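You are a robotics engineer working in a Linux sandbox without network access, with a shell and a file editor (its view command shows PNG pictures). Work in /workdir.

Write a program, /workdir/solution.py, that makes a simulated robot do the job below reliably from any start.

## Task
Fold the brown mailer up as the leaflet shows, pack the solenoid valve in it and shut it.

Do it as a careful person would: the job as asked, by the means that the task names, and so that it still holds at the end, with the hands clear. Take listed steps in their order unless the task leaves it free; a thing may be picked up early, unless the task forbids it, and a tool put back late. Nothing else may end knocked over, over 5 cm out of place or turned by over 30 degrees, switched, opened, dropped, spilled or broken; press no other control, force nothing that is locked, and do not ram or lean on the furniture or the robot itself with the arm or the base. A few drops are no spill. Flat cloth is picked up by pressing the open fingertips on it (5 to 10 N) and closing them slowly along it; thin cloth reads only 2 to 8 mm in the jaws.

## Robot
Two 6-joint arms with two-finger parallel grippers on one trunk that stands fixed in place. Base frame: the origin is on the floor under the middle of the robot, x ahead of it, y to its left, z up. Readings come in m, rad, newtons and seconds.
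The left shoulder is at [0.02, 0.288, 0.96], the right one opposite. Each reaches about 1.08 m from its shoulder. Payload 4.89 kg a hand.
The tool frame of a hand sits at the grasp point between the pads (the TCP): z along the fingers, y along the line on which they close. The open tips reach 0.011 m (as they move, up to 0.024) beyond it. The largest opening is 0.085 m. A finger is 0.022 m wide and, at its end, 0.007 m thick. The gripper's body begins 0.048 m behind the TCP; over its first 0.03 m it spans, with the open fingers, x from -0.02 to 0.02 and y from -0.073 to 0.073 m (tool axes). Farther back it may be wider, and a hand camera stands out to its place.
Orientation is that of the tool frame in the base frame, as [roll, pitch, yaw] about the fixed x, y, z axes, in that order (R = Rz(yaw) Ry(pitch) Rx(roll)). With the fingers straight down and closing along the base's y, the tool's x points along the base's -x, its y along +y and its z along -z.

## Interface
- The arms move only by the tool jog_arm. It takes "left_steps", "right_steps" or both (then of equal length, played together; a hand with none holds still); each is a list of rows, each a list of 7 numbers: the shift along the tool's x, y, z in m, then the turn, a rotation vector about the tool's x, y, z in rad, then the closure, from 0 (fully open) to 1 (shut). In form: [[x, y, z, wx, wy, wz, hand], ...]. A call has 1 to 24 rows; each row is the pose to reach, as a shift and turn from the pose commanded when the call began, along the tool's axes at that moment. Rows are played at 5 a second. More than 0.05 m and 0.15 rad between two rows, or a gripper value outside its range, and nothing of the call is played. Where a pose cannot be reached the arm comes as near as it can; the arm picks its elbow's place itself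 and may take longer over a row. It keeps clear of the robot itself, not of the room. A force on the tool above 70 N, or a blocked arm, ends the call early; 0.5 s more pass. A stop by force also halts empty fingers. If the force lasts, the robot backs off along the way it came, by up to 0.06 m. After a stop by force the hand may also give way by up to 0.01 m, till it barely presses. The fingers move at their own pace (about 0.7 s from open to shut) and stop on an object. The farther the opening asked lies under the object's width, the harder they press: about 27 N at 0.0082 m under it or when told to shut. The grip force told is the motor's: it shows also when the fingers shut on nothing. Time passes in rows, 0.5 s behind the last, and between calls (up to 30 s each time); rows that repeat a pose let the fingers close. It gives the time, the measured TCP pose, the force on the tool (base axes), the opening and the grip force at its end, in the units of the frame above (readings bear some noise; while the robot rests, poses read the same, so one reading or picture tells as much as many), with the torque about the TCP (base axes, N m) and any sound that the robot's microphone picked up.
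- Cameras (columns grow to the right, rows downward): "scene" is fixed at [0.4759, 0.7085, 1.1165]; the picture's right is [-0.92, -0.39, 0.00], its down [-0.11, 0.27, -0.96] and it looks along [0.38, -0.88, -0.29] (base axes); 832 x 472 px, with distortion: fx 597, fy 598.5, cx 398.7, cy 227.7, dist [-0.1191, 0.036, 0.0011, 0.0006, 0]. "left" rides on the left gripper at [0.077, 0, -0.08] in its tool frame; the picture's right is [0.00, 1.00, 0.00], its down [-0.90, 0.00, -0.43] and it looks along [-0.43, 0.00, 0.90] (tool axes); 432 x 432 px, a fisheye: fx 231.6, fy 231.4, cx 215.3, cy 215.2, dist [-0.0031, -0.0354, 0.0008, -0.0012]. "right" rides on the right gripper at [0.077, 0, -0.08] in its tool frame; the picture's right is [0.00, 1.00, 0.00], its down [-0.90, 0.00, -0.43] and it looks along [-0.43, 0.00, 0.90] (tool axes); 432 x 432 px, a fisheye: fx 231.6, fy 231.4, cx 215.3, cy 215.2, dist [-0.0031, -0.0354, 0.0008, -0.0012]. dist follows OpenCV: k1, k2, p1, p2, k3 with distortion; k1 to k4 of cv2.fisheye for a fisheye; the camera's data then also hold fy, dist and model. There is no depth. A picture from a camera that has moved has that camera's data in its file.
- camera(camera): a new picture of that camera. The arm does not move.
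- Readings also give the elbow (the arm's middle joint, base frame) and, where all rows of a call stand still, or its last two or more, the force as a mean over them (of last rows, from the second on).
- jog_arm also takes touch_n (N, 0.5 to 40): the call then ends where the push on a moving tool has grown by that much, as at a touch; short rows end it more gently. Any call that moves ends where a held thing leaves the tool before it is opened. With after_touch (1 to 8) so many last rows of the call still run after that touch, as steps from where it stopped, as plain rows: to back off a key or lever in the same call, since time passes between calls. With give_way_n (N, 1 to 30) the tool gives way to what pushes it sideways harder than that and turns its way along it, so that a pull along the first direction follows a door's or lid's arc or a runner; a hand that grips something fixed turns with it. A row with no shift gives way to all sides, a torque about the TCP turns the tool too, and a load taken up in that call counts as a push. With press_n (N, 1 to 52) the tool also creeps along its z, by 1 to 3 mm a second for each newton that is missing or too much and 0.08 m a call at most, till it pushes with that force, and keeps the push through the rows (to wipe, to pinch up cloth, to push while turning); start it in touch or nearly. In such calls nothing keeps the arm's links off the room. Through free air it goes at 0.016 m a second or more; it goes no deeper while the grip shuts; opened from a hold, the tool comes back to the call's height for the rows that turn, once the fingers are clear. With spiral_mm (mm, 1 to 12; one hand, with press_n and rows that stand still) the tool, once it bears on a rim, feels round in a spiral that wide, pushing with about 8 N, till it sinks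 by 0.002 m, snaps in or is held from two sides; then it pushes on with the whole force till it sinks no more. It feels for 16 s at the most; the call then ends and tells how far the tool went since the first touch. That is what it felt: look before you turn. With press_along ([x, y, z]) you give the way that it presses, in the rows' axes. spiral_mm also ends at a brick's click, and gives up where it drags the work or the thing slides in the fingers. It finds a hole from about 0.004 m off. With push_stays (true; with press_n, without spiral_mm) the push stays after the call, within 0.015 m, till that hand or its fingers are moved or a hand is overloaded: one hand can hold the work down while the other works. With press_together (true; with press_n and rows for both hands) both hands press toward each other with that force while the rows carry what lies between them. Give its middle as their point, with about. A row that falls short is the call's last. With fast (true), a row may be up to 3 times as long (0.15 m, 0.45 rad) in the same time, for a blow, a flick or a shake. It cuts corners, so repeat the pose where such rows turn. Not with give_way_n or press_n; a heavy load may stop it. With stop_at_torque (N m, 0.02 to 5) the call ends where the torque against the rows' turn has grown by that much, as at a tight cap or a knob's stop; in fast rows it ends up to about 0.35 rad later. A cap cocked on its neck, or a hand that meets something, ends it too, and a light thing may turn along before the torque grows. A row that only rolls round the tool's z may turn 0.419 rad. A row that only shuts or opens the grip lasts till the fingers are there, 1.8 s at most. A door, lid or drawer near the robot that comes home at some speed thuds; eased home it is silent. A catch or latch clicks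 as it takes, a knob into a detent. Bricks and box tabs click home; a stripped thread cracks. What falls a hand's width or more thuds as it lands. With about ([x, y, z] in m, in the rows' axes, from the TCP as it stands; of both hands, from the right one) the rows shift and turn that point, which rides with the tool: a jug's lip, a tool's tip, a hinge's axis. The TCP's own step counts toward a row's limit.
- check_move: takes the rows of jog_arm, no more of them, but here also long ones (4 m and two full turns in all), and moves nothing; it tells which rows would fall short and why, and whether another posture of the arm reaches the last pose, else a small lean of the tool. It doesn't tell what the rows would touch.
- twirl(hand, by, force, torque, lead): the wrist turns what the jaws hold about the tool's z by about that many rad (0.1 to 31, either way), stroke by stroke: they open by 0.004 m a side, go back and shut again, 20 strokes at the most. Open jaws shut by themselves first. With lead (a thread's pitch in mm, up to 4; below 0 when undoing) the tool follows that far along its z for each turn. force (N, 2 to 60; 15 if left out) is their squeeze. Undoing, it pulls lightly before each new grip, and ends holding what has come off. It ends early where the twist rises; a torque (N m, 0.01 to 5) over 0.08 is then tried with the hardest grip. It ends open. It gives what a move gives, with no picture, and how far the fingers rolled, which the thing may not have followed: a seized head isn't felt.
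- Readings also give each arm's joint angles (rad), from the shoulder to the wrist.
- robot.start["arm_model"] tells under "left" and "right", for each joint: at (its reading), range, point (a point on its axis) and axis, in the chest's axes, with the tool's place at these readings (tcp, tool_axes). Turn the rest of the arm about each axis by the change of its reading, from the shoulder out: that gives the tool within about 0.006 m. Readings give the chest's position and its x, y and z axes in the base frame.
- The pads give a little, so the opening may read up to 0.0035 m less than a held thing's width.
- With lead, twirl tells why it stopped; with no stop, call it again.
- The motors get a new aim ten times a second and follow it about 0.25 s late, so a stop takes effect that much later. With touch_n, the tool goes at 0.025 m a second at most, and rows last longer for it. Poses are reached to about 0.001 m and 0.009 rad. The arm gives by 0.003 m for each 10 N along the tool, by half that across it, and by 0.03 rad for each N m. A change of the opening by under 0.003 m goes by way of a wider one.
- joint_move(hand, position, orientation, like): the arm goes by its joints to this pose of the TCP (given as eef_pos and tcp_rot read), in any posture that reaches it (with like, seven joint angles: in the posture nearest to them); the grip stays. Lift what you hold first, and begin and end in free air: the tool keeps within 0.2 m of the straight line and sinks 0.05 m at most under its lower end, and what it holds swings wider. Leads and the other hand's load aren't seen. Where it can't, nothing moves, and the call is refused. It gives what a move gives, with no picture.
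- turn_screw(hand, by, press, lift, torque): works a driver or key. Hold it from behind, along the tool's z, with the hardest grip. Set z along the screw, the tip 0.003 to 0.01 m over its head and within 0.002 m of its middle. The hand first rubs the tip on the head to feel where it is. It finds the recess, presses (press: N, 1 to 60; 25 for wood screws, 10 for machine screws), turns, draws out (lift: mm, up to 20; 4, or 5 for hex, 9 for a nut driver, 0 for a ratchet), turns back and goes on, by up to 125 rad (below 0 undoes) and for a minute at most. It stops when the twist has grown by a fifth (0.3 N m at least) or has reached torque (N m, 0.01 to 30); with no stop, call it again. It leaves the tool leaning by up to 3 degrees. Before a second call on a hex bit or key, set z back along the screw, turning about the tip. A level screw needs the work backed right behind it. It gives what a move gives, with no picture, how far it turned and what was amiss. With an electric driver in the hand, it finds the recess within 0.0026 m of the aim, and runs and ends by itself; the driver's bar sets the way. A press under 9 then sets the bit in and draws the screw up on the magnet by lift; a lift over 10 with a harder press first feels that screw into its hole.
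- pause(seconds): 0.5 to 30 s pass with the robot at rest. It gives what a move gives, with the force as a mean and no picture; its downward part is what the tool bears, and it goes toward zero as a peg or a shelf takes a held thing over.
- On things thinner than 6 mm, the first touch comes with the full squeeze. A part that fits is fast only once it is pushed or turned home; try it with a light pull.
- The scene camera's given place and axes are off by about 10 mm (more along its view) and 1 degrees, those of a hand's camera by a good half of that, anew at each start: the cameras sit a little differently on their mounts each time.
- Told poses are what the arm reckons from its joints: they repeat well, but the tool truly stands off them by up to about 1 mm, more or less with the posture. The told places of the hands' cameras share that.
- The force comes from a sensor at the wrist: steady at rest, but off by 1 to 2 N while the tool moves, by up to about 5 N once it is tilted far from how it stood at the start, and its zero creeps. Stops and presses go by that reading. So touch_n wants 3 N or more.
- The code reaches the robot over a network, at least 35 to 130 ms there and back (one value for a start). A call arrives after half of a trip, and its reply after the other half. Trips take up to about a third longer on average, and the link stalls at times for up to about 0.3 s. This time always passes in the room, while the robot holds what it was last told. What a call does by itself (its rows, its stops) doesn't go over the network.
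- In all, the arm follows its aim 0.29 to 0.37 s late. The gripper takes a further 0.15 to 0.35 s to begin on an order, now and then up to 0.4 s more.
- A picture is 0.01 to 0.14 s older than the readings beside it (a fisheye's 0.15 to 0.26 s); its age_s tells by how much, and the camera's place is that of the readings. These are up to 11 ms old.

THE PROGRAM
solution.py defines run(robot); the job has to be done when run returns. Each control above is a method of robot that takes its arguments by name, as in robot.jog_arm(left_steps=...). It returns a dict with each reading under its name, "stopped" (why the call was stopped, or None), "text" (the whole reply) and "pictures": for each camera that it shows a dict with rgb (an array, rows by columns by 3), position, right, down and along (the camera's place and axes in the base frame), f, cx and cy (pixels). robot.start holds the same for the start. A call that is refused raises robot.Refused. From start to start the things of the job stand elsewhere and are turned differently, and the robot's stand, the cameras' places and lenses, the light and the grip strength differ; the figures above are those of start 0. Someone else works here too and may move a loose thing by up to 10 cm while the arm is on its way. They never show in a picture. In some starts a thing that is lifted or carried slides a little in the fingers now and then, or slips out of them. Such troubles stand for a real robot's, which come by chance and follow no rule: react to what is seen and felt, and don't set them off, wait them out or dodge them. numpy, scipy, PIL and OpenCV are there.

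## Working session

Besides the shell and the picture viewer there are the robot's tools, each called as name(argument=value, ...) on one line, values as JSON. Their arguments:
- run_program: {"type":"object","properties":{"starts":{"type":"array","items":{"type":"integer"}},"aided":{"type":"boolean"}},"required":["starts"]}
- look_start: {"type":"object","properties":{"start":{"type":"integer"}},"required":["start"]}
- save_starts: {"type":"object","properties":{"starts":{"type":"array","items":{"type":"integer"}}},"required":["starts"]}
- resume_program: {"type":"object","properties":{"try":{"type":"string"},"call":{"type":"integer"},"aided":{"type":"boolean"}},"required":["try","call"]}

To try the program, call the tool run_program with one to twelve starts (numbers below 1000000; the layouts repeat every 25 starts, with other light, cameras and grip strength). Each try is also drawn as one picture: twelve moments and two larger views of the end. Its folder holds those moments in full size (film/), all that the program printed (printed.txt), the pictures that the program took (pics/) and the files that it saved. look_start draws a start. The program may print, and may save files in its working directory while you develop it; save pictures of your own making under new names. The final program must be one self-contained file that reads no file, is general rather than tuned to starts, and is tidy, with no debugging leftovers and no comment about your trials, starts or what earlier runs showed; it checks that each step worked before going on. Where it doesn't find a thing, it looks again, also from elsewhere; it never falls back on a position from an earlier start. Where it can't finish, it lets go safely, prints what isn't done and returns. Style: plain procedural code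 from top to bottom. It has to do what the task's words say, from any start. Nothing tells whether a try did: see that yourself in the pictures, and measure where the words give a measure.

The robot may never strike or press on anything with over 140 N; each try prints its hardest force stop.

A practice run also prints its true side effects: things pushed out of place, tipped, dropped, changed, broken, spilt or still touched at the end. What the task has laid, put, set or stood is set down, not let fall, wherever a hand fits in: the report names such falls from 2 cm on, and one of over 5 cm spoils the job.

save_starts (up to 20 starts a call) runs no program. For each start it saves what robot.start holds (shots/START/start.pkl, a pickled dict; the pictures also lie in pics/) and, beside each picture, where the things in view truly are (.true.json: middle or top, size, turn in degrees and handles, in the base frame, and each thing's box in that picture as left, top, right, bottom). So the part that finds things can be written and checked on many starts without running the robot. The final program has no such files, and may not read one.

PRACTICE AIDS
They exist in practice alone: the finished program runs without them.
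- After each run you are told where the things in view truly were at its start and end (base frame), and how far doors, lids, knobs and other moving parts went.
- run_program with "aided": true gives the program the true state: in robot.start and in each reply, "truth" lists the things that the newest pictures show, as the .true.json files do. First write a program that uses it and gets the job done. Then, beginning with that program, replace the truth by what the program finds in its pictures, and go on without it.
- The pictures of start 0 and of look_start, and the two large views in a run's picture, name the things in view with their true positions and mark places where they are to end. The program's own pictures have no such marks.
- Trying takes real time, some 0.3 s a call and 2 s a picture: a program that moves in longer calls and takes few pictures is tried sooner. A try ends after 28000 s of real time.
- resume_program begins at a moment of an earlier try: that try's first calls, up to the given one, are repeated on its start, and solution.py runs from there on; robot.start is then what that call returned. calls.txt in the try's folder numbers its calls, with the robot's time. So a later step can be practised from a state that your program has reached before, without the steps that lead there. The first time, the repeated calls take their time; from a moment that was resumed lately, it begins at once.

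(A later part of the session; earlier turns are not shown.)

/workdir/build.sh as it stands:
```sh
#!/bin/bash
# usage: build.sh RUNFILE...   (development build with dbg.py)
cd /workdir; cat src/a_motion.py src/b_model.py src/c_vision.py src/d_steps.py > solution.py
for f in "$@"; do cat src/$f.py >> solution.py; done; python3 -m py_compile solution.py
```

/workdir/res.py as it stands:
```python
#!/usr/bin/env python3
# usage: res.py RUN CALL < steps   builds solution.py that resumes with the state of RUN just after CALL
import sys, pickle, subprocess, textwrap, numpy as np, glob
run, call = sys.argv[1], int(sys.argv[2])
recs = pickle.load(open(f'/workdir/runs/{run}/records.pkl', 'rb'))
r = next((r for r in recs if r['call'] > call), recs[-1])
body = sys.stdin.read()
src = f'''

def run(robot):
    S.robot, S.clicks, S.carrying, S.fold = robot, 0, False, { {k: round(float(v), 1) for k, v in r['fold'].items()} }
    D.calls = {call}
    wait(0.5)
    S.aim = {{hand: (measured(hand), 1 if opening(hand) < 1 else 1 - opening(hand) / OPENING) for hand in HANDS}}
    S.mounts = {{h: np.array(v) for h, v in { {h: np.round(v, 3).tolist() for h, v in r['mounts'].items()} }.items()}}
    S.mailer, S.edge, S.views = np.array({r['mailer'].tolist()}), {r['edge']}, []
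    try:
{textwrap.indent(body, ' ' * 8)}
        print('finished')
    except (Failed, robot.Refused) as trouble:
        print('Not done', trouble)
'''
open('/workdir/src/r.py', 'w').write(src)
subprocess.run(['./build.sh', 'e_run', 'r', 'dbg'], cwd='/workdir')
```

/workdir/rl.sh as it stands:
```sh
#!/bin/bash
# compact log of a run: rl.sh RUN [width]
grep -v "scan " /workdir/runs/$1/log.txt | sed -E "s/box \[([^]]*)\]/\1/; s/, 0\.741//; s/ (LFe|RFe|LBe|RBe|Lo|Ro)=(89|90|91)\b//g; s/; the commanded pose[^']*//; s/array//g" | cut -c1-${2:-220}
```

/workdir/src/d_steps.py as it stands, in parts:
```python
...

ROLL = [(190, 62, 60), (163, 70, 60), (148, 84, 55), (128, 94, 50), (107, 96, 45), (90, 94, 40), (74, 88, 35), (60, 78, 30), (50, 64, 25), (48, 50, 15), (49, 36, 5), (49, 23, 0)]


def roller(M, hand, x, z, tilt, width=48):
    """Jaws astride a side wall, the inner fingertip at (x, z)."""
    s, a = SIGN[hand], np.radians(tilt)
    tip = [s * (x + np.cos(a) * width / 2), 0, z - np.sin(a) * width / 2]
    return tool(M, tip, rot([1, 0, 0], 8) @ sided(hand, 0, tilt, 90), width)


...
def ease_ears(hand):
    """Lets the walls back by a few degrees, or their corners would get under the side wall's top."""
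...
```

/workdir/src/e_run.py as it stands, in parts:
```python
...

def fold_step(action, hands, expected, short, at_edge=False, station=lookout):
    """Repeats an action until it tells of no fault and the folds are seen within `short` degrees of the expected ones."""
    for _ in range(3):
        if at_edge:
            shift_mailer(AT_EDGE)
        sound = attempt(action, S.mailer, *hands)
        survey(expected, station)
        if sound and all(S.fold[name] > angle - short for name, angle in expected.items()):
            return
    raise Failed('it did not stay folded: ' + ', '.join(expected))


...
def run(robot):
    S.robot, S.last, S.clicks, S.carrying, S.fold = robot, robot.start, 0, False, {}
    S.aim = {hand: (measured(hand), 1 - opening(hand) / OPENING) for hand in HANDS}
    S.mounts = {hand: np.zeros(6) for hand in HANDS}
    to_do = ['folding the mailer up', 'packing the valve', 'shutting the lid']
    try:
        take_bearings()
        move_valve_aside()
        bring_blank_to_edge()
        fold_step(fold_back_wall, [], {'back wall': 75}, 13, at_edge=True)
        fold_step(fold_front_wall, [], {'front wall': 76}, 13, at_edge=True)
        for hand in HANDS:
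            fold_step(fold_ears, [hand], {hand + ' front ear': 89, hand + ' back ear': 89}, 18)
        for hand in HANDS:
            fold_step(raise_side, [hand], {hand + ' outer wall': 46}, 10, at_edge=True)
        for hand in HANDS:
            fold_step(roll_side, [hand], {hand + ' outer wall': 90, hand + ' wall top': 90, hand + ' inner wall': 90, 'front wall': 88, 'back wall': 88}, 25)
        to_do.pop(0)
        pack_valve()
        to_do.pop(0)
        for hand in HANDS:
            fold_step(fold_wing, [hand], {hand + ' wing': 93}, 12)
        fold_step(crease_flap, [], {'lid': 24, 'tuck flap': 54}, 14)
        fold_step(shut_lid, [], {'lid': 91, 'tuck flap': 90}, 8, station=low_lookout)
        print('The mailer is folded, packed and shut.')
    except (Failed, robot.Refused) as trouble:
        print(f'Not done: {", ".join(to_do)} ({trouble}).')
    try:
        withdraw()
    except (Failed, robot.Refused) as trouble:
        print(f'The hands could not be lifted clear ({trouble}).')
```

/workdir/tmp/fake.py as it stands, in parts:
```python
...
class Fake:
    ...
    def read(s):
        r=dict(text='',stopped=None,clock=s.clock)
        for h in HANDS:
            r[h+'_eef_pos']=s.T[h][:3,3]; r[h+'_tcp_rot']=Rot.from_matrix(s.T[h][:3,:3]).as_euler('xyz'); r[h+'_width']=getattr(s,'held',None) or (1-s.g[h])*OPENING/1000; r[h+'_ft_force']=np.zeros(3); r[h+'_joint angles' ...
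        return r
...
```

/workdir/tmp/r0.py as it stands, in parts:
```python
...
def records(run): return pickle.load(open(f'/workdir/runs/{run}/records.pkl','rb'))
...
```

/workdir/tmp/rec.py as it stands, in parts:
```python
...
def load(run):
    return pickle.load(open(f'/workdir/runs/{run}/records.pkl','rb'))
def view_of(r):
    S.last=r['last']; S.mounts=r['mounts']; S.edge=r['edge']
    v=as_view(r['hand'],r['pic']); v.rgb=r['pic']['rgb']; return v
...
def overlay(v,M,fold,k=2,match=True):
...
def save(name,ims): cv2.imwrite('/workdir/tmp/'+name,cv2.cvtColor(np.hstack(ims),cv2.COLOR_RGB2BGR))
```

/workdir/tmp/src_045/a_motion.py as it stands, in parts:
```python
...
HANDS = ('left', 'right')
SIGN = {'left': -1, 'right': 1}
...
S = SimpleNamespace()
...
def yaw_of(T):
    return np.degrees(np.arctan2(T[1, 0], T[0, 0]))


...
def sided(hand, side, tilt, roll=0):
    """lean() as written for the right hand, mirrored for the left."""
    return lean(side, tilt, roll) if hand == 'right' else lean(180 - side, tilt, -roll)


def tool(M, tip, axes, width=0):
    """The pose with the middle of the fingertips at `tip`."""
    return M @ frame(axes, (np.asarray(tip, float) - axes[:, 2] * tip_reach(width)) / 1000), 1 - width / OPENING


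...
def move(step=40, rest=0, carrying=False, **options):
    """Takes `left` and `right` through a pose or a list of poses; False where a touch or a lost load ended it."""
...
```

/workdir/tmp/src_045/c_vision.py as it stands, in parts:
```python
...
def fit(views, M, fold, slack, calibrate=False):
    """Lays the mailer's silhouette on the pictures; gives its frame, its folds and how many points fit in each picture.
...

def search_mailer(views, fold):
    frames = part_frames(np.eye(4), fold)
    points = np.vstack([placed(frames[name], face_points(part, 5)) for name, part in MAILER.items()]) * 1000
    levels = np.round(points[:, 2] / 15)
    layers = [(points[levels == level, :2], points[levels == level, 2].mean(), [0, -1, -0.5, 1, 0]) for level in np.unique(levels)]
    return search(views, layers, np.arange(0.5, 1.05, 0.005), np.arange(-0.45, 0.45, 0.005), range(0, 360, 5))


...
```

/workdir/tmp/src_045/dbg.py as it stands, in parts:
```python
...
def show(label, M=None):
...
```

View /workdir/runs/050_start111/film.png

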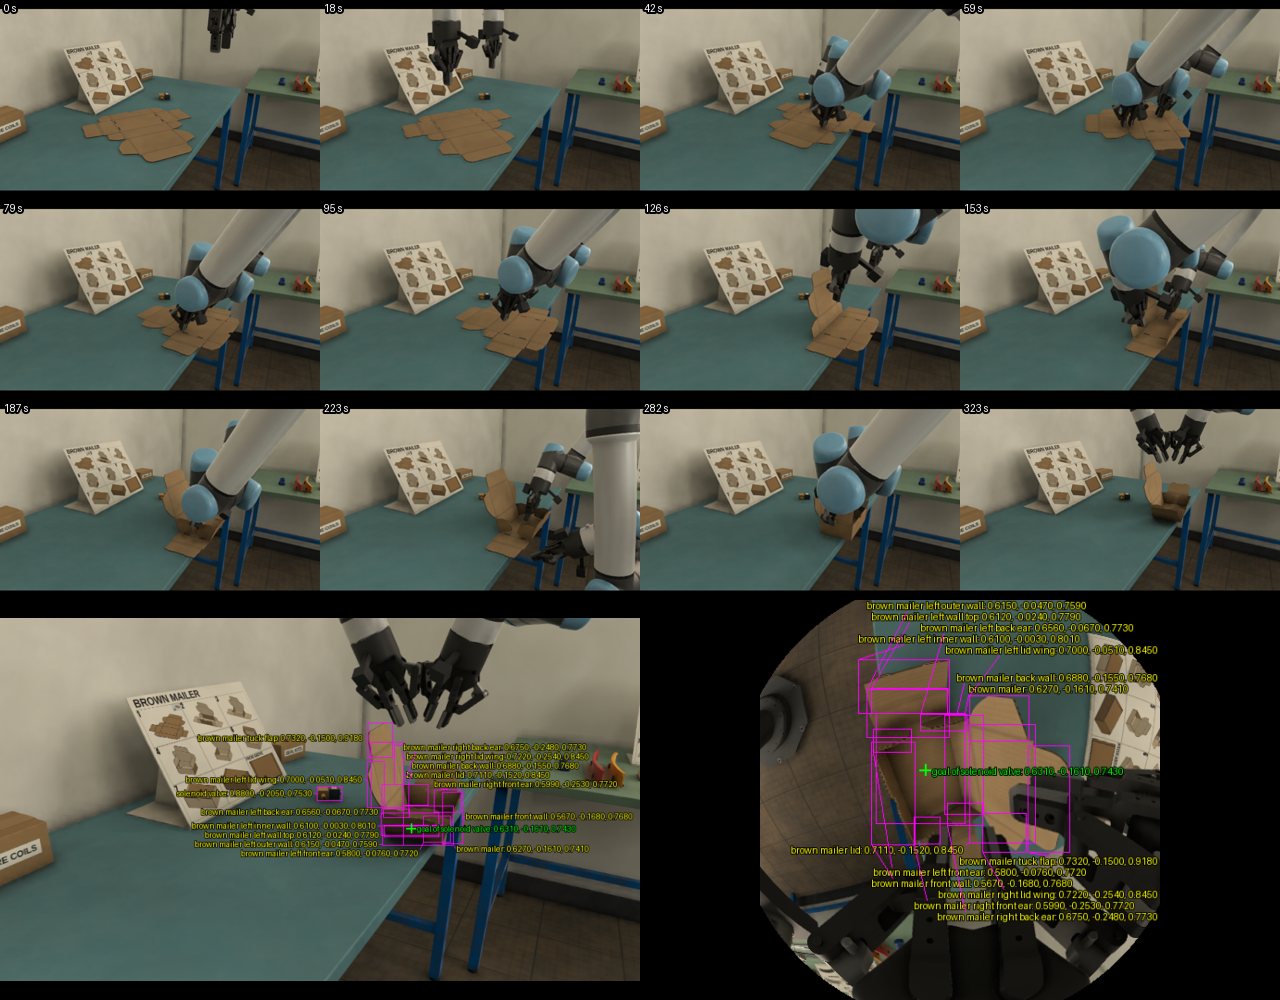

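```bash
cd /workdir && for r in runs/04[4-6]_start* runs/050_start*; do n=$(basename $r); echo "$n"; grep -E "ears held|eased|rolled" $r/log.txt | head -3 | sed -E "s/box \[([^]]*)\]/\1/; s/, 0\.741//; s/ Ro=[0-9]+//; s/\[[0-9]+ [0-9]+s\] //" | cut -c1-170; done 2>/dev/null | head -150
```

```text
044_start2
ears held: 0.71, -0.002 y-88 F=93 B=90 lid=-7 RFe=91 RBe=92 | r 90,1,35.5 F0,-1,14 w23
eased: 0.711, -0.006 y-88 F=87 LFe=90 RFe=93 LBe=90 RBe=92 Lo=90 Lt=18 Li=10 | l -95,0,75.5 F-3,1,1 w48 | r 90,1,39.9 F-0,-1,3 w20
rolled: 0.711, -0.007 y-88 F=88 LFe=90 RFe=94 LBe=90 RBe=92 Lo=90 Lt=89 Li=49 | l -74,0,24.3 F1,-1,1 w48 | r 90,0,39.6 F-1,0,4 w18
044_start21
ears held: 0.613, -0.001 y-89 F=93 B=90 lid=-7 RFe=90 RBe=90 | r 90,0,39.3 F0,-2,15 w19
eased: 0.614, -0.001, 0.742 y-89 F=88 LFe=91 RFe=90 LBe=91 RBe=90 Lo=90 Lt=23 Li=12 | l -94,1,75.1 F-4,-0,2 w48 | r 91,0,40.6 F-0,-0,3 w18
rolled: 0.614, -0.002 y-89 F=88 LFe=90 RFe=91 LBe=90 RBe=90 Lo=90 Lt=99 Li=33 | l -73,1,24.2 F1,1,2 w48 | r 90,0,40.9 F-1,-0,4 w18
044_start22
ears held: 0.607, 0.0 y-87 F=93 B=90 lid=-10 RFe=90 RBe=88 | r 89,1,37.9 F-0,-2,15 w21
eased: 0.607, -0.001, 0.742 y-87 B=88 LFe=90 RFe=90 LBe=90 RBe=89 Lo=90 Lt=22 Li=12 | l -94,0,74.8 F0,-1,2 w48 | r 90,1,39.8 F0,-1,4 w20
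rolled: 0.607, -0.001 y-87 F=88 B=87 LFe=90 RFe=91 LBe=90 RBe=89 Lo=90 Lt=99 Li=33 | l -73,-0,23.6 F1,-0,2 w48 | r 90,1,40.3 F-0,-1,5 w20
044_start23
ears held: 0.609, -0.001 y-89 F=93 B=90 lid=-10 RFe=89 RBe=90 | r 90,1,37.7 F1,-2,16 w22
eased: 0.609, -0.002 y-89 B=86 LFe=90 RFe=89 LBe=90 RBe=90 Lo=90 Lt=24 Li=12 | l -94,0,74.4 F-3,-2,2 w48 | r 91,0,40.2 F1,-0,3 w21
rolled: 0.609, -0.003 y-89 F=88 B=86 LFe=90 RFe=90 LBe=90 RBe=91 Lo=90 Lt=99 Li=33 | l -72,0,24.3 F1,0,2 w48 | r 91,0,41.0 F-0,-1,4 w21
044_start7
ears held: 0.661, -0.002 y-88 F=93 B=90 lid=-8 RFe=90 RBe=89 | r 90,2,38.8 F1,-1,16 w20
eased: 0.661, -0.002 y-88 F=88 LFe=90 RFe=90 LBe=90 RBe=89 Lo=90 Lt=22 Li=13 | l -94,0,74.9 F-1,0,1 w48 | r 90,1,39.3 F0,0,2 w22
rolled: 0.661, -0.004 y-88 F=89 LFe=90 RFe=92 LBe=90 RBe=90 Lo=90 Lt=99 Li=34 | l -72,0,23.6 F1,1,3 w48 | r 90,1,39.8 F0,-0,4 w21
044_start9
045_start0
ears held: 0.609, 0.0 y-90 F=93 B=90 lid=-10 RFe=89 RBe=89 | r 90,2,37.7 F1,-1,15 w23
eased: 0.609, -0.001, 0.742 y-89 B=87 LFe=90 RFe=89 LBe=90 RBe=89 Lo=90 Lt=23 Li=12 | l -94,-0,74.8 F-2,-0,0 w47 | r 91,1,41.0 F0,-1,3 w21
rolled: 0.609, -0.001 y-89 F=87 LFe=90 RFe=89 LBe=90 RBe=89 Lo=90 Lt=99 Li=32 | l -73,0,24.5 F0,-0,2 w48 | r 91,1,41.5 F-0,-0,4 w21
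045_start1
ears held: 0.662, -0.001 y-91 F=93 B=91 lid=-11 RFe=90 RBe=90 | r 89,2,37.8 F2,-2,15 w22
eased: 0.662, -0.001, 0.742 y-91 B=88 LFe=90 RFe=89 LBe=90 RBe=90 Lo=90 Lt=24 Li=12 | l -94,0,74.8 F-3,-0,0 w48 | r 90,1,40.1 F1,-1,4 w21
rolled: 0.662, -0.002 y-91 F=88 B=88 LFe=90 RFe=90 LBe=90 RBe=91 Lo=90 Lt=99 Li=32 | l -72,-0,24.5 F1,0,2 w48 | r 90,1,40.5 F1,-0,4 w21
045_start10
ears held: 0.61, 0.0 y-90 F=93 B=91 lid=-10 RFe=89 RBe=90 | r 90,2,37.6 F1,-1,15 w22
eased: 0.61, -0.001, 0.742 y-90 F=88 LFe=90 RFe=89 LBe=90 RBe=91 Lo=90 Lt=22 Li=12 | l -94,-0,75.2 F-2,-2,1 w48 | r 90,1,40.6 F1,0,4 w21
rolled: 0.61, -0.002 y-90 F=88 LFe=90 RFe=90 LBe=90 RBe=91 Lo=90 Lt=99 Li=33 | l -73,0,24.6 F1,1,1 w48 | r 90,1,40.9 F1,0,5 w21
045_start12
ears held: 0.608, 0.0 y-92 F=93 B=90 lid=-9 RFe=89 RBe=90 | r 90,2,38.2 F1,-2,15 w20
eased: 0.608, -0.002 y-91 F=89 LFe=90 RFe=90 LBe=90 RBe=91 Lo=90 Lt=23 Li=11 | l -94,-0,75.5 F-0,2,2 w48 | r 90,1,39.8 F-0,-1,3 w20
rolled: 0.608, -0.003 y-91 F=89 LFe=90 RFe=91 LBe=90 RBe=92 Lo=90 Lt=99 Li=35 | l -72,0,24.4 F0,-0,1 w48 | r 90,1,40.0 F-1,-1,4 w20
045_start13
ears held: 0.611, -0.001 y-90 F=93 B=90 lid=-7 RFe=91 RBe=90 | r 90,2,38.8 F1,-1,16 w21
eased: 0.611, -0.002, 0.742 y-90 F=88 LFe=90 RFe=91 LBe=90 RBe=90 Lo=90 Lt=23 Li=12 | l -94,-0,74.8 F-1,-0,-1 w48 | r 90,1,40.3 F1,2,4 w20
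rolled: 0.611, -0.005 y-90 F=88 LFe=90 RFe=94 LBe=90 RBe=92 Lo=90 Lt=99 Li=35 | l -73,-0,24.2 F0,-1,3 w49 | r 90,1,40.6 F1,1,5 w20
045_start17
ears held: 0.606, 0.007 y-88 F=93 B=90 lid=-10 RFe=90 RBe=89 | r 89,2,38.0 F0,-1,15 w21
eased: 0.606, 0.007 y-88 B=87 LFe=90 RFe=90 LBe=90 RBe=89 Lo=90 Lt=23 Li=12 | l -94,0,75.1 F-3,-1,3 w48 | r 90,1,40.2 F1,-0,4 w20
rolled: 0.606, 0.007 y-88 F=88 B=87 LFe=90 RFe=90 LBe=90 RBe=89 Lo=90 Lt=99 Li=32 | l -73,-0,24.1 F1,0,3 w48 | r 90,1,40.6 F-0,-0,5 w20
045_start3
ears held: 0.657, 0.0 y-90 F=92 B=87 lid=-3 RFe=91 RBe=88 | r 90,1,35.4 F1,-1,15 w23
eased: 0.657, -0.002 y-90 F=88 LFe=90 RFe=92 LBe=90 RBe=90 Lo=90 Lt=22 Li=12 | l -94,0,74.7 F-1,-1,1 w48 | r 90,-0,39.5 F-0,-0,4 w21
rolled: 0.658, -0.003 y-90 F=88 LFe=90 RFe=94 LBe=90 RBe=91 Lo=90 Lt=90 Li=45 | l -73,-0,23.7 F1,0,2 w48 | r 90,-1,39.5 F-0,-1,4 w21
045_start6
ears held: 0.61, -0.002 y-91 F=93 B=92 lid=-11 RFe=89 RBe=90 | r 90,1,36.5 F0,-2,15 w22
eased: 0.61, -0.002, 0.742 y-91 F=88 LFe=91 RFe=89 LBe=91 RBe=90 Lo=90 Lt=22 Li=13 | l -95,0,75.6 F-5,1,0 w48 | r 90,1,39.0 F0,-0,3 w20
rolled: 0.61, -0.005 y-91 F=88 LFe=91 RFe=90 LBe=90 RBe=92 Lo=90 Lt=99 Li=34 | l -73,-0,24.8 F-0,1,3 w48 | r 90,0,40.4 F-0,-1,4 w20
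045_start8
ears held: 0.66, -0.001 y-93 F=93 B=90 lid=-9 RFe=91 RBe=90 | r 90,1,37.6 F1,-1,15 w22
eased: 0.66, -0.003, 0.742 y-93 F=89 LFe=90 RFe=91 LBe=90 RBe=90 Lo=90 Lt=22 Li=12 | l -94,0,75.3 F-3,1,-0 w48 | r 91,0,40.4 F1,0,4 w21
rolled: 0.66, -0.004 y-92 F=89 LFe=90 RFe=92 LBe=90 RBe=91 Lo=90 Lt=99 Li=35 | l -73,-0,23.7 F2,0,2 w48 | r 91,0,40.9 F-0,-0,5 w21
045_start9
ears held: 0.61, 0.0 y-90 F=93 B=90 lid=-8 RFe=90 RBe=90 | r 90,1,38.6 F1,-1,15 w21
eased: 0.61, -0.001, 0.742 y-90 F=88 LFe=90 RFe=90 LBe=90 RBe=90 Lo=90 Lt=22 Li=13 | l -94,0,75.2 F-2,-1,2 w48 | r 90,-0,40.8 F1,0,4 w20
rolled: 0.61, -0.001 y-90 F=88 LFe=90 RFe=90 LBe=90 RBe=91 Lo=90 Lt=99 Li=33 | l -73,-0,24.1 F1,0,3 w48 | r 90,0,41.4 F0,-0,4 w20
046_start29
ears held: 0.66, 0.0 y-90 F=93 B=90 lid=-9 RFe=89 RBe=91 | r 90,1,34.8 F1,-1,15 w22
eased: 0.66, -0.001 y-90 B=86 LFe=90 RFe=88 LBe=90 RBe=90 Lo=90 Lt=22 Li=12 | l -94,0,75.1 F-2,-1,1 w48 | r 91,1,39.1 F1,-0,2 w21
rolled: 0.66, -0.002 y-90 F=88 LFe=90 RFe=90 LBe=90 RBe=92 Lo=90 Lt=99 Li=34 | l -72,0,23.6 F1,0,3 w48 | r 91,1,39.7 F-0,-1,4 w21
046_start30
ears held: 0.609, 0.0 y-88 F=92 B=90 lid=-9 RFe=90 RBe=90 | r 89,1,35.7 F-0,-1,13 w22
eased: 0.61, -0.001 y-88 F=88 LFe=90 RFe=91 LBe=90 RBe=91 Lo=90 Lt=23 Li=11 | l -94,1,74.6 F-3,-1,1 w48 | r 90,-0,40.0 F-0,0,2 w21
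rolled: 0.61, -0.002 y-88 F=88 LFe=90 RFe=91 LBe=90 RBe=91 Lo=90 Lt=99 Li=34 | l -73,0,24.3 F0,-1,3 w48 | r 90,-0,40.3 F-0,0,3 w21
046_start36
ears held: 0.612, 0.001 y-91 F=93 B=91 lid=-9 RFe=89 RBe=90 | r 90,1,38.7 F0,-2,15 w21
eased: 0.612, 0.0 y-91 F=88 LFe=90 RFe=89 LBe=90 RBe=91 Lo=90 Lt=23 Li=12 | l -94,-1,75.3 F-1,1,2 w48 | r 90,-0,39.9 F-0,-0,3 w21
rolled: 0.612, -0.001 y-91 F=88 LFe=90 RFe=90 LBe=90 RBe=92 Lo=90 Lt=99 Li=33 | l -73,-0,24.1 F-0,-0,3 w48 | r 90,-0,40.3 F-1,-0,5 w21
046_start39
ears held: 0.608, 0.0 y-88 F=93 B=90 lid=-6 RFe=89 RBe=89 | r 90,2,34.8 F0,-1,14 w21
eased: 0.608, -0.007 y-88 F=87 LFe=90 RFe=92 LBe=90 RBe=90 Lo=90 Lt=18 Li=9 | l -94,-0,75.1 F-0,1,3 w48 | r 90,1,39.2 F0,-0,4 w19
rolled: 0.609, -0.009 y-88 F=87 LFe=90 RFe=94 LBe=90 RBe=92 Lo=90 Lt=80 Li=62 | l -73,-0,23.9 F1,-0,2 w48 | r 90,1,39.1 F0,-1,4 w19
046_start40
ears held: 0.707, -0.001 y-90 F=93 B=90 lid=-8 RFe=89 RBe=88 | r 90,1,38.3 F0,-1,16 w20
eased: 0.707, -0.001, 0.742 y-90 F=88 LFe=90 RFe=89 LBe=90 RBe=88 Lo=90 Lt=23 Li=13 | l -94,0,75.2 F-2,-2,-1 w48 | r 90,0,40.7 F0,0,3 w18
rolled: 0.707, -0.003 y-89 F=88 LFe=90 RFe=91 LBe=90 RBe=90 Lo=90 Lt=99 Li=33 | l -73,-1,24.3 F1,-1,2 w48 | r 90,0,41.2 F-1,1,4 w18
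046_start41
ears held: 0.61, 0.0 y-90 F=93 B=90 lid=-8 RFe=90 RBe=90 | r 90,2,35.2 F1,-1,14 w23
eased: 0.61, -0.006 y-89 F=87 LFe=92 RFe=95 LBe=91 RBe=91 Lo=90 Lt=18 Li=8 | l -94,-0,75.5 F-2,1,0 w48 | r 90,0,39.0 F1,-0,6 w22
rolled: 0.61, -0.006 y-89 F=88 LFe=90 RFe=95 LBe=90 RBe=91 Lo=90 Lt=89 Li=49 | l -73,0,24.2 F0,0,2 w48 | r 90,0,38.6 F-0,-1,5 w22
046_start43
ears held: 0.609, -0.001 y-90 F=93 B=88 lid=-7 RFe=90 RBe=91 | r 89,1,34.6 F-0,-0,13 w30
eased: 0.609, -0.001 y-90 B=85 LFe=90 RFe=91 LBe=90 RBe=92 Lo=90 Lt=24 Li=13 | l -94,0,74.9 F-3,-2,0 w47 | r 90,0,39.0 F0,-1,3 w22
rolled: 0.609, -0.005 y-90 F=89 LFe=90 RFe=93 LBe=90 RBe=94 Lo=90 Lt=99 Li=36 | l -73,-0,24.4 F1,0,2 w48 | r 89,0,39.7 F-1,-1,4 w22
046_start44
ears held: 0.61, 0.0 y-91 F=93 B=90 lid=-7 RFe=91 RBe=88 | r 89,1,34.9 F0,-2,14 w22
eased: 0.61, -0.002, 0.742 y-91 F=88 LFe=90 RFe=92 LBe=90 RBe=88 Lo=90 Lt=24 Li=12 | l -94,0,75.5 F-2,-1,1 w48 | r 90,0,38.8 F0,-0,3 w22
rolled: 0.61, -0.004 y-91 F=89 LFe=90 RFe=94 LBe=90 RBe=90 Lo=90 Lt=99 Li=34 | l -72,0,24.0 F0,0,2 w48 | r 90,1,39.4 F0,-0,5 w21
046_start45
ears held: 0.612, 0.0 y-88 F=93 B=90 lid=-9 RFe=92 RBe=90 | r 89,1,37.9 F-0,-1,15 w22
eased: 0.612, 0.0, 0.742 y-88 F=89 LFe=90 RFe=92 LBe=90 RBe=90 Lo=90 Lt=23 Li=13 | l -94,-0,75.2 F-4,-1,2 w48 | r 90,0,40.1 F-0,-0,3 w21
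rolled: 0.613, -0.002 y-88 F=89 LFe=90 RFe=93 LBe=90 RBe=91 Lo=90 Lt=99 Li=32 | l -72,0,24.2 F-0,-1,2 w48 | r 89,0,40.6 F-1,-0,4 w21
046_start47
ears held: 0.609, 0.0 y-89 F=92 B=89 lid=-7 RFe=89 RBe=90 | r 90,2,34.7 F1,-1,14 w21
eased: 0.609, -0.002 y-89 F=89 LFe=90 RFe=90 LBe=90 RBe=91 Lo=90 Lt=22 Li=11 | l -94,0,75.0 F-3,-1,2 w48 | r 90,0,38.2 F1,0,3 w21
rolled: 0.609, -0.004 y-89 F=89 LFe=90 RFe=91 LBe=90 RBe=92 Lo=90 Lt=99 Li=34 | l -72,-0,24.2 F0,0,3 w48 | r 90,0,38.6 F-0,-0,4 w21
046_start48
ears held: 0.611, 0.0 y-88 F=93 B=91 lid=-8 RFe=89 RBe=89 | r 90,1,37.2 F-0,-1,15 w23
eased: 0.611, 0.0, 0.742 y-88 F=88 LFe=90 RFe=89 LBe=90 RBe=89 Lo=90 Lt=24 Li=13 | l -94,1,75.0 F-2,0,1 w48 | r 90,0,38.3 F0,0,4 w21
rolled: 0.611, -0.002 y-88 F=89 LFe=90 RFe=90 LBe=90 RBe=90 Lo=90 Lt=99 Li=32 | l -73,0,24.5 F0,-0,3 w48 | r 90,0,38.7 F-0,-0,4 w21
046_start49
ears held: 0.61, 0.001 y-91 F=93 B=90 lid=-8 RFe=89 RBe=90 | r 90,2,35.5 F1,-1,14 w18
eased: 0.61, -0.001 y-91 F=88 LFe=90 RFe=90 LBe=90 RBe=91 Lo=90 Lt=23 Li=12 | l -94,0,75.4 F-2,-1,1 w48 | r 90,1,39.7 F0,0,3 w17
rolled: 0.61, -0.002 y-91 F=88 LFe=90 RFe=91 LBe=90 RBe=92 Lo=90 Lt=99 Li=33 | l -73,0,24.5 F0,-1,3 w48 | r 90,1,40.2 F-0,1,4 w17
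050_start100
ears held: 0.608, 0.001 y-90 F=93 B=90 lid=-9 RFe=89 RBe=89 | r 90,2,38.4 F0,-1,15 w22
eased: 0.608, 0.001, 0.742 y-90 F=89 LFe=90 RFe=89 LBe=90 RBe=89 Lo=90 Lt=22 Li=12 | l -94,0,75.3 F-3,-1,2 w48 | r 90,1,40.5 F1,0,3 w21
rolled: 0.608, 0.0 y-90 F=88 LFe=90 RFe=90 LBe=90 RBe=90 Lo=90 Lt=99 Li=32 | l -73,-0,24.3 F0,0,3 w48 | r 90,1,41.0 F-0,0,5 w21
050_start104
ears held: 0.66, 0.002 y-90 F=93 B=91 lid=-8 RFe=91 RBe=89 | r 89,2,37.2 F0,-2,15 w20
eased: 0.66, 0.002, 0.742 y-90 F=88 LFe=91 RFe=91 LBe=91 RBe=89 Lo=90 Lt=23 Li=13 | l -94,0,75.8 F-2,1,1 w47 | r 90,1,38.5 F0,-0,4 w21
rolled: 0.66, 0.001 y-90 F=88 LFe=90 RFe=92 LBe=90 RBe=90 Lo=90 Lt=99 Li=32 | l -73,0,24.1 F1,1,2 w48 | r 90,1,38.9 F-1,-0,5 w21
050_start107
ears held: 0.659, 0.006 y-89 F=92 B=90 lid=-8 RFe=91 RBe=90 | r 90,2,35.4 F0,-1,14 w22
eased: 0.659, 0.002 y-89 F=89 LFe=90 RFe=94 LBe=90 RBe=92 Lo=90 Lt=21 Li=10 | l -95,0,74.9 F-1,-2,2 w48 | r 90,1,39.6 F1,-1,6 w21
rolled: 0.659, 0.002 y-88 F=89 LFe=90 RFe=94 LBe=90 RBe=93 Lo=90 Lt=99 Li=37 | l -74,0,23.7 F2,1,2 w48 | r 89,1,39.5 F-1,-0,6 w21
050_start111
ears held: 0.608, 0.0 y-90 F=93 B=90 lid=-9 RFe=92 RBe=89 | r 89,2,37.2 F0,-2,16 w21
eased: 0.608, -0.007 y-90 F=86 LFe=95 RFe=96 LBe=91 RBe=89 Lo=91 Lt=19 Li=9 | l -94,0,74.6 F-2,-2,2 w48 | r 90,1,40.7 F0,-1,4 w20
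rolled: 0.626, -0.161 y-84 F=77 B=74 LFe=91 RFe=94 LBe=88 RBe=88 Lo=30 Lt=6 | l -73,0,22.9 F-1,1,2 w48 | r 90,1,39.5 F1,-0,-0 w20
050_start115
ears held: 0.71, 0.0 y-90 F=93 B=90 lid=-7 RFe=90 RBe=90 | r 90,2,38.6 F0,-2,16 w19
eased: 0.71, -0.001, 0.742 y-90 F=88 LFe=90 RFe=90 LBe=90 RBe=90 Lo=90 Lt=23 Li=12 | l -95,0,74.6 F-1,-0,-0 w48 | r 90,1,39.4 F-1,-0,4 w18
rolled: 0.71, -0.001 y-90 F=88 LFe=90 RFe=91 LBe=90 RBe=91 Lo=90 Lt=99 Li=34 | l -72,0,24.0 F-0,0,3 w48 | r 90,1,39.7 F-1,-1,5 w18
050_start122
ears held: 0.609, -0.001 y-90 F=93 B=91 lid=-10 RFe=91 RBe=90 | r 90,1,38.5 F0,-1,15 w22
eased: 0.609, -0.002 y-90 F=89 LFe=90 RFe=92 LBe=90 RBe=91 Lo=90 Lt=23 Li=12 | l -94,-0,74.9 F-3,0,2 w48 | r 90,1,40.7 F0,1,4 w21
rolled: 0.61, -0.004 y-89 F=89 LFe=90 RFe=93 LBe=90 RBe=92 Lo=90 Lt=99 Li=33 | l -73,0,24.4 F-0,-1,2 w48 | r 90,1,41.4 F-1,1,5 w21
```

```bash
cd /workdir
sed -n 135,165p runs/050_start111/calls.txt | cut -c1-150
python3 - <<'E'
import pickle, numpy as np
recs = pickle.load(open('/workdir/runs/050_start111/records.pkl','rb'))
for r in recs[-4:]:
    print(r['call'], r['hand'], r['mailer'][:3,3], np.degrees(np.arctan2(r['mailer'][1,0], r['mailer'][0,0])), {k: round(v) for k,v in r['fold'].items()})
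E
cat tmp/rec.py
```

```text
135 259.7 s camera
136 263.8 s jog_arm
137 265.2 s jog_arm
138 267.2 s jog_arm
139 268.5 s jog_arm
140 270.5 s jog_arm
141 273.3 s jog_arm
142 275.5 s jog_arm
143 279.4 s jog_arm
144 281.6 s jog_arm
145 284.0 s jog_arm
146 285.3 s jog_arm
147 286.7 s jog_arm
148 288.0 s jog_arm
149 290.9 s jog_arm
150 295.1 s jog_arm
151 296.9 s jog_arm
152 301.2 s jog_arm
153 302.2 s jog_arm
154 304.3 s jog_arm
155 305.9 s pause
156 307.2 s jog_arm
157 308.5 s jog_arm
158 311.9 s jog_arm
159 313.0 s jog_arm
160 313.1 s camera
161 313.2 s camera
162 318.1 s jog_arm
163 320.5 s jog_arm
164 322.0 s jog_arm
165 322.9 s jog_arm
134 left [ 6.07074225e-01 -4.40041644e-04  7.40000000e-01] -92.8896196669752 {'back wall': 77, 'front wall': 69, 'left front ear': 89, 'left back ear': 91, 'right front ear': 89, 'right back ear': 91, 'left outer wall': 47}
135 right [ 6.07074225e-01 -4.40041644e-04  7.40000000e-01] -92.8896196669752 {'back wall': 77, 'front wall': 69, 'left front ear': 89, 'left back ear': 91, 'right front ear': 89, 'right back ear': 91, 'left outer wall': 47}
160 left [ 6.07173011e-01 -3.65981317e-04  7.40000000e-01] -90.53380879061918 {'back wall': 77, 'front wall': 69, 'left front ear': 89, 'left back ear': 91, 'right front ear': 89, 'right back ear': 91, 'left outer wall': 47, 'right outer wall': 48}
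161 right [ 6.07173011e-01 -3.65981317e-04  7.40000000e-01] -90.53380879061918 {'back wall': 77, 'front wall': 69, 'left front ear': 89, 'left back ear': 91, 'right front ear': 89, 'right back ear': 91, 'left outer wall': 47, 'right outer wall': 48}
import pickle, numpy as np, cv2, sys
for f in ('a_motion','b_model','c_vision','d_steps','e_run','dbg'): exec(open(f'/workdir/src/{f}.py').read())
def log(*a): print(*a)
def load(run):
    return pickle.load(open(f'/workdir/runs/{run}/records.pkl','rb'))
def view_of(r):
    S.last=r['last']; S.mounts=r['mounts']; S.edge=r['edge']
    v=as_view(r['hand'],r['pic']); v.rgb=r['pic']['rgb']; return v
def truth_of(rs):
    D.truth={}
    for r in rs: take_truth({'truth':r['truth'] or []})
    fold={n.replace('lid wing','wing'):D.truth['brown mailer '+n]['now'] for n in SHORT if 'brown mailer '+n in D.truth}
    return true_frame(),fold
def overlay(v,M,fold,k=2,match=True):
    im=cv2.resize(v.rgb,None,fx=k,fy=k,interpolation=cv2.INTER_CUBIC)
    fr=part_frames(M,fold); m=covered(v,fr)
    for c in cv2.findContours(m,cv2.RETR_LIST,cv2.CHAIN_APPROX_NONE)[0]:
        for p in c[::4,0]: cv2.circle(im,(int(p[0]*k+k/2),int(p[1]*k+k/2)),0,(255,255,0),-1)
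    if match:
        for name,pts,n,f in outline_matches(v,fr,5):
            for p in f: cv2.circle(im,(int(p[0]*k+k/2),int(p[1]*k+k/2)),1,(255,0,0) if name in('lid','tuck flap') else (0,0,255),-1)
    return im
def save(name,ims): cv2.imwrite('/workdir/tmp/'+name,cv2.cvtColor(np.hstack(ims),cv2.COLOR_RGB2BGR))
```

```bash
cd /workdir && ./res.py 050_start111 141 <<'E'
M, hand, holder = S.mailer, 'left', 'right'
show('start', M)
move(**{hand: [tool(M, [SIGN[hand] * 220, -30, 100], sided(hand, -10, 55, 80), 48), roller(M, hand, *ROLL[0])]})
move(**{hand: [roller(M, hand, *key) for key in ROLL[1:4]]}, step=10)
show('r3', M)
for key in ROLL[4:7] + [(67, 83, 32), ROLL[7], (55, 71, 27), ROLL[8], (49, 57, 20)] + ROLL[9:]:
    move(**{hand: roller(M, hand, *key)}, step=8, rest=2)
    show(str(key), M)
E
```

```text
(no output)
```

resume_program(try="050_start111", call=141, aided=true)

```text
start 111: the program ran to its end; ended at 296 s after 14 calls; force stops 1, the hardest at 70 N; side effects: mailer right back ear is still touched; mailer left inner is still touched; mailer right front ear is still touched; mailer lid is still touched; mailer right dust is still touched; picture: runs/051_start111/film.png
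truly, at the start (base frame, m): brown mailer middle [0.838, 0.088, 0.741], turned 56.0 degrees; solenoid valve middle [0.88, -0.205, 0.753], turned 122.0 degrees; brown mailer inside top [0.834, 0.09, 0.743], turned 56.0 degrees; brown mailer tuck flap middle [0.641, 0.221, 0.741], turned to -0.0 degrees (shut 90.0, open 0.0); brown mailer left lid wing middle [0.646, 0.095, 0.741], turned to 0.0 degrees (shut 90.0, open 0.0); brown mailer lid middle [0.704, 0.179, 0.741], turned to -0.0 degrees (shut 90.0, open 0.0); brown mailer left inner wall middle [0.735, -0.063, 0.741], turned to 0.0 degrees (shut 90.0, open 0.0); brown mailer right lid wing middle [0.761, 0.263, 0.741], turned to 0.0 degrees (shut 90.0, open 0.0); brown mailer left wall top middle [0.752, -0.038, 0.741], turned to 0.0 degrees (shut 90.0, open 0.0); brown mailer left back ear middle [0.708, 0.039, 0.741], turned to 0.0 degrees (shut 90.0, open 0.0); brown mailer back wall middle [0.77, 0.134, 0.741], turned to -0.0 degrees (shut 90.0, open 0.0); brown mailer left outer wall middle [0.77, -0.012, 0.741], turned to -0.0 degrees (shut 90.0, open 0.0); brown mailer left front ear middle [0.84, -0.051, 0.741], turned to -0.0 degrees (shut 90.0, open 0.0)
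truly, at the end (base frame, m): brown mailer middle [0.608, 0.0, 0.741], turned -90.0 degrees; solenoid valve middle [0.88, -0.205, 0.753], turned 122.0 degrees; brown mailer inside top [0.612, 0.0, 0.743], turned -90.0 degrees; brown mailer left inner wall middle [0.608, 0.068, 0.78], turned to 64.5 degrees (shut 90.0, open 0.0); brown mailer left wall top middle [0.608, 0.09, 0.798], turned to 69.4 degrees (shut 90.0, open 0.0); brown mailer left outer wall middle [0.608, 0.093, 0.769], turned to 89.9 degrees (shut 90.0, open 0.0); brown mailer left back ear middle [0.638, 0.09, 0.767], turned to 89.5 degrees (shut 90.0, open 0.0); brown mailer right front ear middle [0.578, -0.089, 0.767], turned to 92.4 degrees (shut 90.0, open 0.0); brown mailer right back ear middle [0.637, -0.09, 0.767], turned to 89.3 degrees (shut 90.0, open 0.0); brown mailer right outer wall middle [0.608, -0.112, 0.762], turned to 47.5 degrees (shut 90.0, open 0.0); brown mailer right wall top middle [0.608, -0.133, 0.785], turned to -0.0 degrees (shut 90.0, open 0.0); brown mailer right inner wall middle [0.608, -0.153, 0.807], turned to -0.0 degrees (shut 90.0, open 0.0); brown mailer right lid wing middle [0.669, -0.102, 0.849], turned to -0.2 degrees (shut 90.0, open 0.0); brown mailer front wall middle [0.555, 0.0, 0.769], turned to 91.6 degrees (shut 90.0, open 0.0); brown mailer back wall middle [0.661, 0.0, 0.769], turned to 91.5 degrees (shut 90.0, open 0.0); brown mailer left lid wing middle [0.67, 0.102, 0.849], turned to 0.0 degrees (shut 90.0, open 0.0)
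truly, parts that move: brown mailer tuck flap turns from 90 (shut) to 0 (open) degrees: -0 at the start, -0 to 1 on the way, 0.9 at the end; brown mailer left lid wing turns from 90 (shut) to 0 (open) degrees: 0 at the start, 0 to 1.4 on the way, 0 at the end; brown mailer lid turns from 90 (shut) to 0 (open) degrees: -0 at the start, -10.5 to 5.1 on the way, -10.5 at the end; brown mailer left inner wall turns from 90 (shut) to 0 (open) degrees: 0 at the start, 0 to 64.5 on the way, 64.5 at the end; brown mailer right lid wing turns from 90 (shut) to 0 (open) degrees: 0 at the start, -0.2 to 0.8 on the way, -0.2 at the end; brown mailer left wall top turns from 90 (shut) to 0 (open) degrees: 0 at the start, 0 to 69.4 on the way, 69.4 at the end; brown mailer left back ear turns from 90 (shut) to 0 (open) degrees: 0 at the start, -1.8 to 151.9 on the way, 89.5 at the end; brown mailer back wall turns from 90 (shut) to 0 (open) degrees: -0 at the start, -0.6 to 135.3 on the way, 91.5 at the end
finished
```

```bash
cd /workdir && ./rl.sh 051_start111 260; python3 - <<'E'
exec(open('/workdir/tmp/rec.py').read())
rs=load('050_start111')[-2:]
vs=[view_of(r) for r in rs]
S.fold=rs[0]['fold']
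sc,M=search_mailer(vs,S.fold)
print(sc,M[:3,3],yaw_of(M))
M2,_,c=fit(vs,M,S.fold,{})
print(M2[:3,3],yaw_of(M2),c)
save('v.png',[overlay(v,M2,S.fold) for v in vs])
E
```

```text
[142 274s] start: 0.608, 0.0 y-90 F=93 B=91 lid=-9 RFe=92 Ro=48 | r 89,2,37.1 F1,-2,18 w21
[144 279s] r3: 0.608, 0.0 y-90 F=93 RFe=92 Lo=72 Lt=3 Ro=48 | l -144,1,76.5 F-2,-3,1 w48 | r 89,2,36.0 F1,-2,19 w22
[145 281s] (107, 96, 45): 0.608, 0.0 y-90 B=92 RFe=92 Lo=81 Lt=5 Li=4 Ro=48 | l -124,1,79.8 F-2,-3,1 w48 | r 89,2,35.9 F1,-2,20 w22
[146 282s] (90, 94, 40): 0.608, 0.0 y-90 F=93 RFe=92 Lt=7 Li=6 Ro=48 | l -109,0,79.3 F-2,-2,1 w48 | r 89,2,35.7 F-1,-2,20 w22
[147 284s] (74, 88, 35): 0.608, 0.0 y-90 F=93 RFe=92 Lt=23 Li=13 Ro=48 | l -95,1,75.5 F-3,-1,2 w48 | r 89,2,35.7 F-1,-2,20 w22
[148 286s] (67, 83, 32): 0.608, 0.0 y-90 F=93 RFe=92 Lt=35 Li=13 Ro=48 | l -88,0,71.5 F-3,-1,3 w48 | r 89,2,35.7 F-0,-2,19 w22
[149 287s] (60, 78, 30): 0.608, 0.0 y-90 F=93 RFe=92 Lt=47 Li=13 Ro=48 | l -82,0,66.9 F-3,-1,3 w48 | r 89,2,35.6 F-0,-2,20 w22
[150 288s] (55, 71, 27): 0.608, 0.0 y-90 F=93 RFe=92 Lt=59 Li=12 Ro=48 | l -77,0,61.7 F-3,-1,3 w48 | r 89,2,35.6 F-0,-2,20 w22
[151 290s] (50, 64, 25): 0.608, 0.0 y-90 F=93 RFe=92 Lt=66 Li=16 Ro=48 | l -73,0,55.8 F-3,-2,4 w49 | r 89,2,35.6 F-0,-2,20 w22
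[152 291s] (49, 57, 20): 0.608, 0.0 y-90 F=93 RFe=92 Lt=68 Li=25 Ro=48 | l -72,0,51.0 F-2,-1,4 w49 | r 89,2,35.6 F-0,-2,20 w22
[153 293s] (48, 50, 15): 0.608, 0.0 y-90 F=92 RFe=92 Lt=68 Li=36 Ro=48 | l -72,0,45.1 F-2,-0,5 w48 | r 89,2,35.8 F0,-3,20 w22
[154 295s] (49, 36, 5): 0.608, 0.0 y-90 F=92 RFe=92 Lt=69 Li=53 Ro=48 | l -73,0,35.4 F-0,0,3 w48 | r 89,2,35.8 F0,-2,20 w22
[155 296s] (49, 23, 0): 0.608, 0.0 y-90 F=92 B=92 RFe=92 Lt=69 Li=64 Ro=48 | l -73,-0,24.2 F0,1,3 w48 | r 89,2,35.8 F0,-2,20 w22
1.0807875 [ 0.63  -0.165  0.74 ] 95.0
[ 0.62782047 -0.1619744   0.74      ] 94.80830763015975 [167, 80]
```

```bash
cd /workdir && python3 - <<'E'
import re
p='src/d_steps.py'; s=open(p).read()
s=s.replace("""ROLL = [(190, 62, 60), (163, 70, 60), (148, 84, 55), (128, 94, 50), (107, 96, 45), (90, 94, 40), (74, 88, 35), (60, 78, 30), (50, 64, 25), (48, 50, 15), (49, 36, 5), (49, 23, 0)]
""","""ROLL_OVER = [(190, 62, 60), (163, 70, 60), (148, 84, 55), (128, 96, 50), (107, 100, 45), (87, 99, 40), (69, 92, 35), (60, 84, 32), (54, 76, 30)]
ROLL_DOWN = [(50, 64, 25), (48, 50, 15), (49, 36, 5), (49, 23, 0)]
""")
s=s.replace("""    move(**{hand: [tool(M, [SIGN[hand] * 220, -30, 100], sided(hand, -10, 55, 80), 48), roller(M, hand, *ROLL[0])]})
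    move(**{hand: [roller(M, hand, *key) for key in ROLL[1:7]]}, step=10)
    if first:
        ease_ears(holder)
    show('eased', M)
    move(**{hand: [roller(M, hand, *key) for key in ROLL[7:]]}, step=8)
""","""    over = [roller(M, hand, *key) for key in ROLL_OVER]
    if hand + ' wall top' in S.fold:
        over[3:-1] = [roller(M, hand, x, z, tilt + 10, 82) for x, z, tilt in ROLL_OVER[3:]]
    move(**{hand: [tool(M, [SIGN[hand] * 220, -30, 100], sided(hand, -10, 55, 80), 48), over[0]]})
    move(**{hand: over[1:]}, step=10, rest=2)
    show('over', M)
    if first:
        ease_ears(holder)
    show('eased', M)
    move(**{hand: [roller(M, hand, *key) for key in ROLL_DOWN]}, step=8)
""")
open(p,'w').write(s)
p='src/c_vision.py'; s=open(p).read()
s=s.replace("""def search_mailer(views, fold):
    frames""","""def search_mailer(views, fold):
    \"\"\"The flat blank may lie any way round; once folding has begun, its front is towards the robot.\"\"\"
    frames""")
s=s.replace("np.arange(-0.45, 0.45, 0.005), range(0, 360, 5))","np.arange(-0.45, 0.45, 0.005), range(-130, -49, 5) if fold else range(0, 360, 5))")
open(p,'w').write(s)
p='src/e_run.py'; s=open(p).read()
s=s.replace("def fold_step(action, hands, expected, short, at_edge=False, station=lookout):","def fold_step(action, hands, expected, short, at_edge=True, station=lookout):")
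s=s.replace(", at_edge=True)\n        ",")\n        ")
s=s.replace("{hand + ' wing': 93}, 12)","{hand + ' wing': 93}, 12, at_edge=False)")
s=s.replace("{'lid': 24, 'tuck flap': 54}, 14)","{'lid': 24, 'tuck flap': 54}, 14, at_edge=False)")
s=s.replace("{'lid': 91, 'tuck flap': 90}, 8, station","{'lid': 91, 'tuck flap': 90}, 8, at_edge=False, station")
open(p,'w').write(s)
E
grep -n "fold_step" src/e_run.py
./res.py 050_start111 135 <<'E'
S.fold = {'back wall': 77, 'front wall': 69, 'left front ear': 89, 'left back ear': 91, 'right front ear': 89, 'right back ear': 91, 'left outer wall': 47, 'right outer wall': 48}
for hand in HANDS:
    fold_step(roll_side, [hand], {hand + ' outer wall': 90, hand + ' wall top': 90, hand + ' inner wall': 90, 'front wall': 88, 'back wall': 88}, 25)
E
```

```text
165:def fold_step(action, hands, expected, short, at_edge=True, station=lookout):
234:        fold_step(fold_back_wall, [], {'back wall': 75}, 13)
235:        fold_step(fold_front_wall, [], {'front wall': 76}, 13)
237:            fold_step(fold_ears, [hand], {hand + ' front ear': 89, hand + ' back ear': 89}, 18)
239:            fold_step(raise_side, [hand], {hand + ' outer wall': 46}, 10)
241:            fold_step(roll_side, [hand], {hand + ' outer wall': 90, hand + ' wall top': 90, hand + ' inner wall': 90, 'front wall': 88, 'back wall': 88}, 25)
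246:            fold_step(fold_wing, [hand], {hand + ' wing': 93}, 12, at_edge=False)
247:        fold_step(crease_flap, [], {'lid': 24, 'tuck flap': 54}, 14, at_edge=False)
248:        fold_step(shut_lid, [], {'lid': 91, 'tuck flap': 90}, 8, at_edge=False, station=low_lookout)
```

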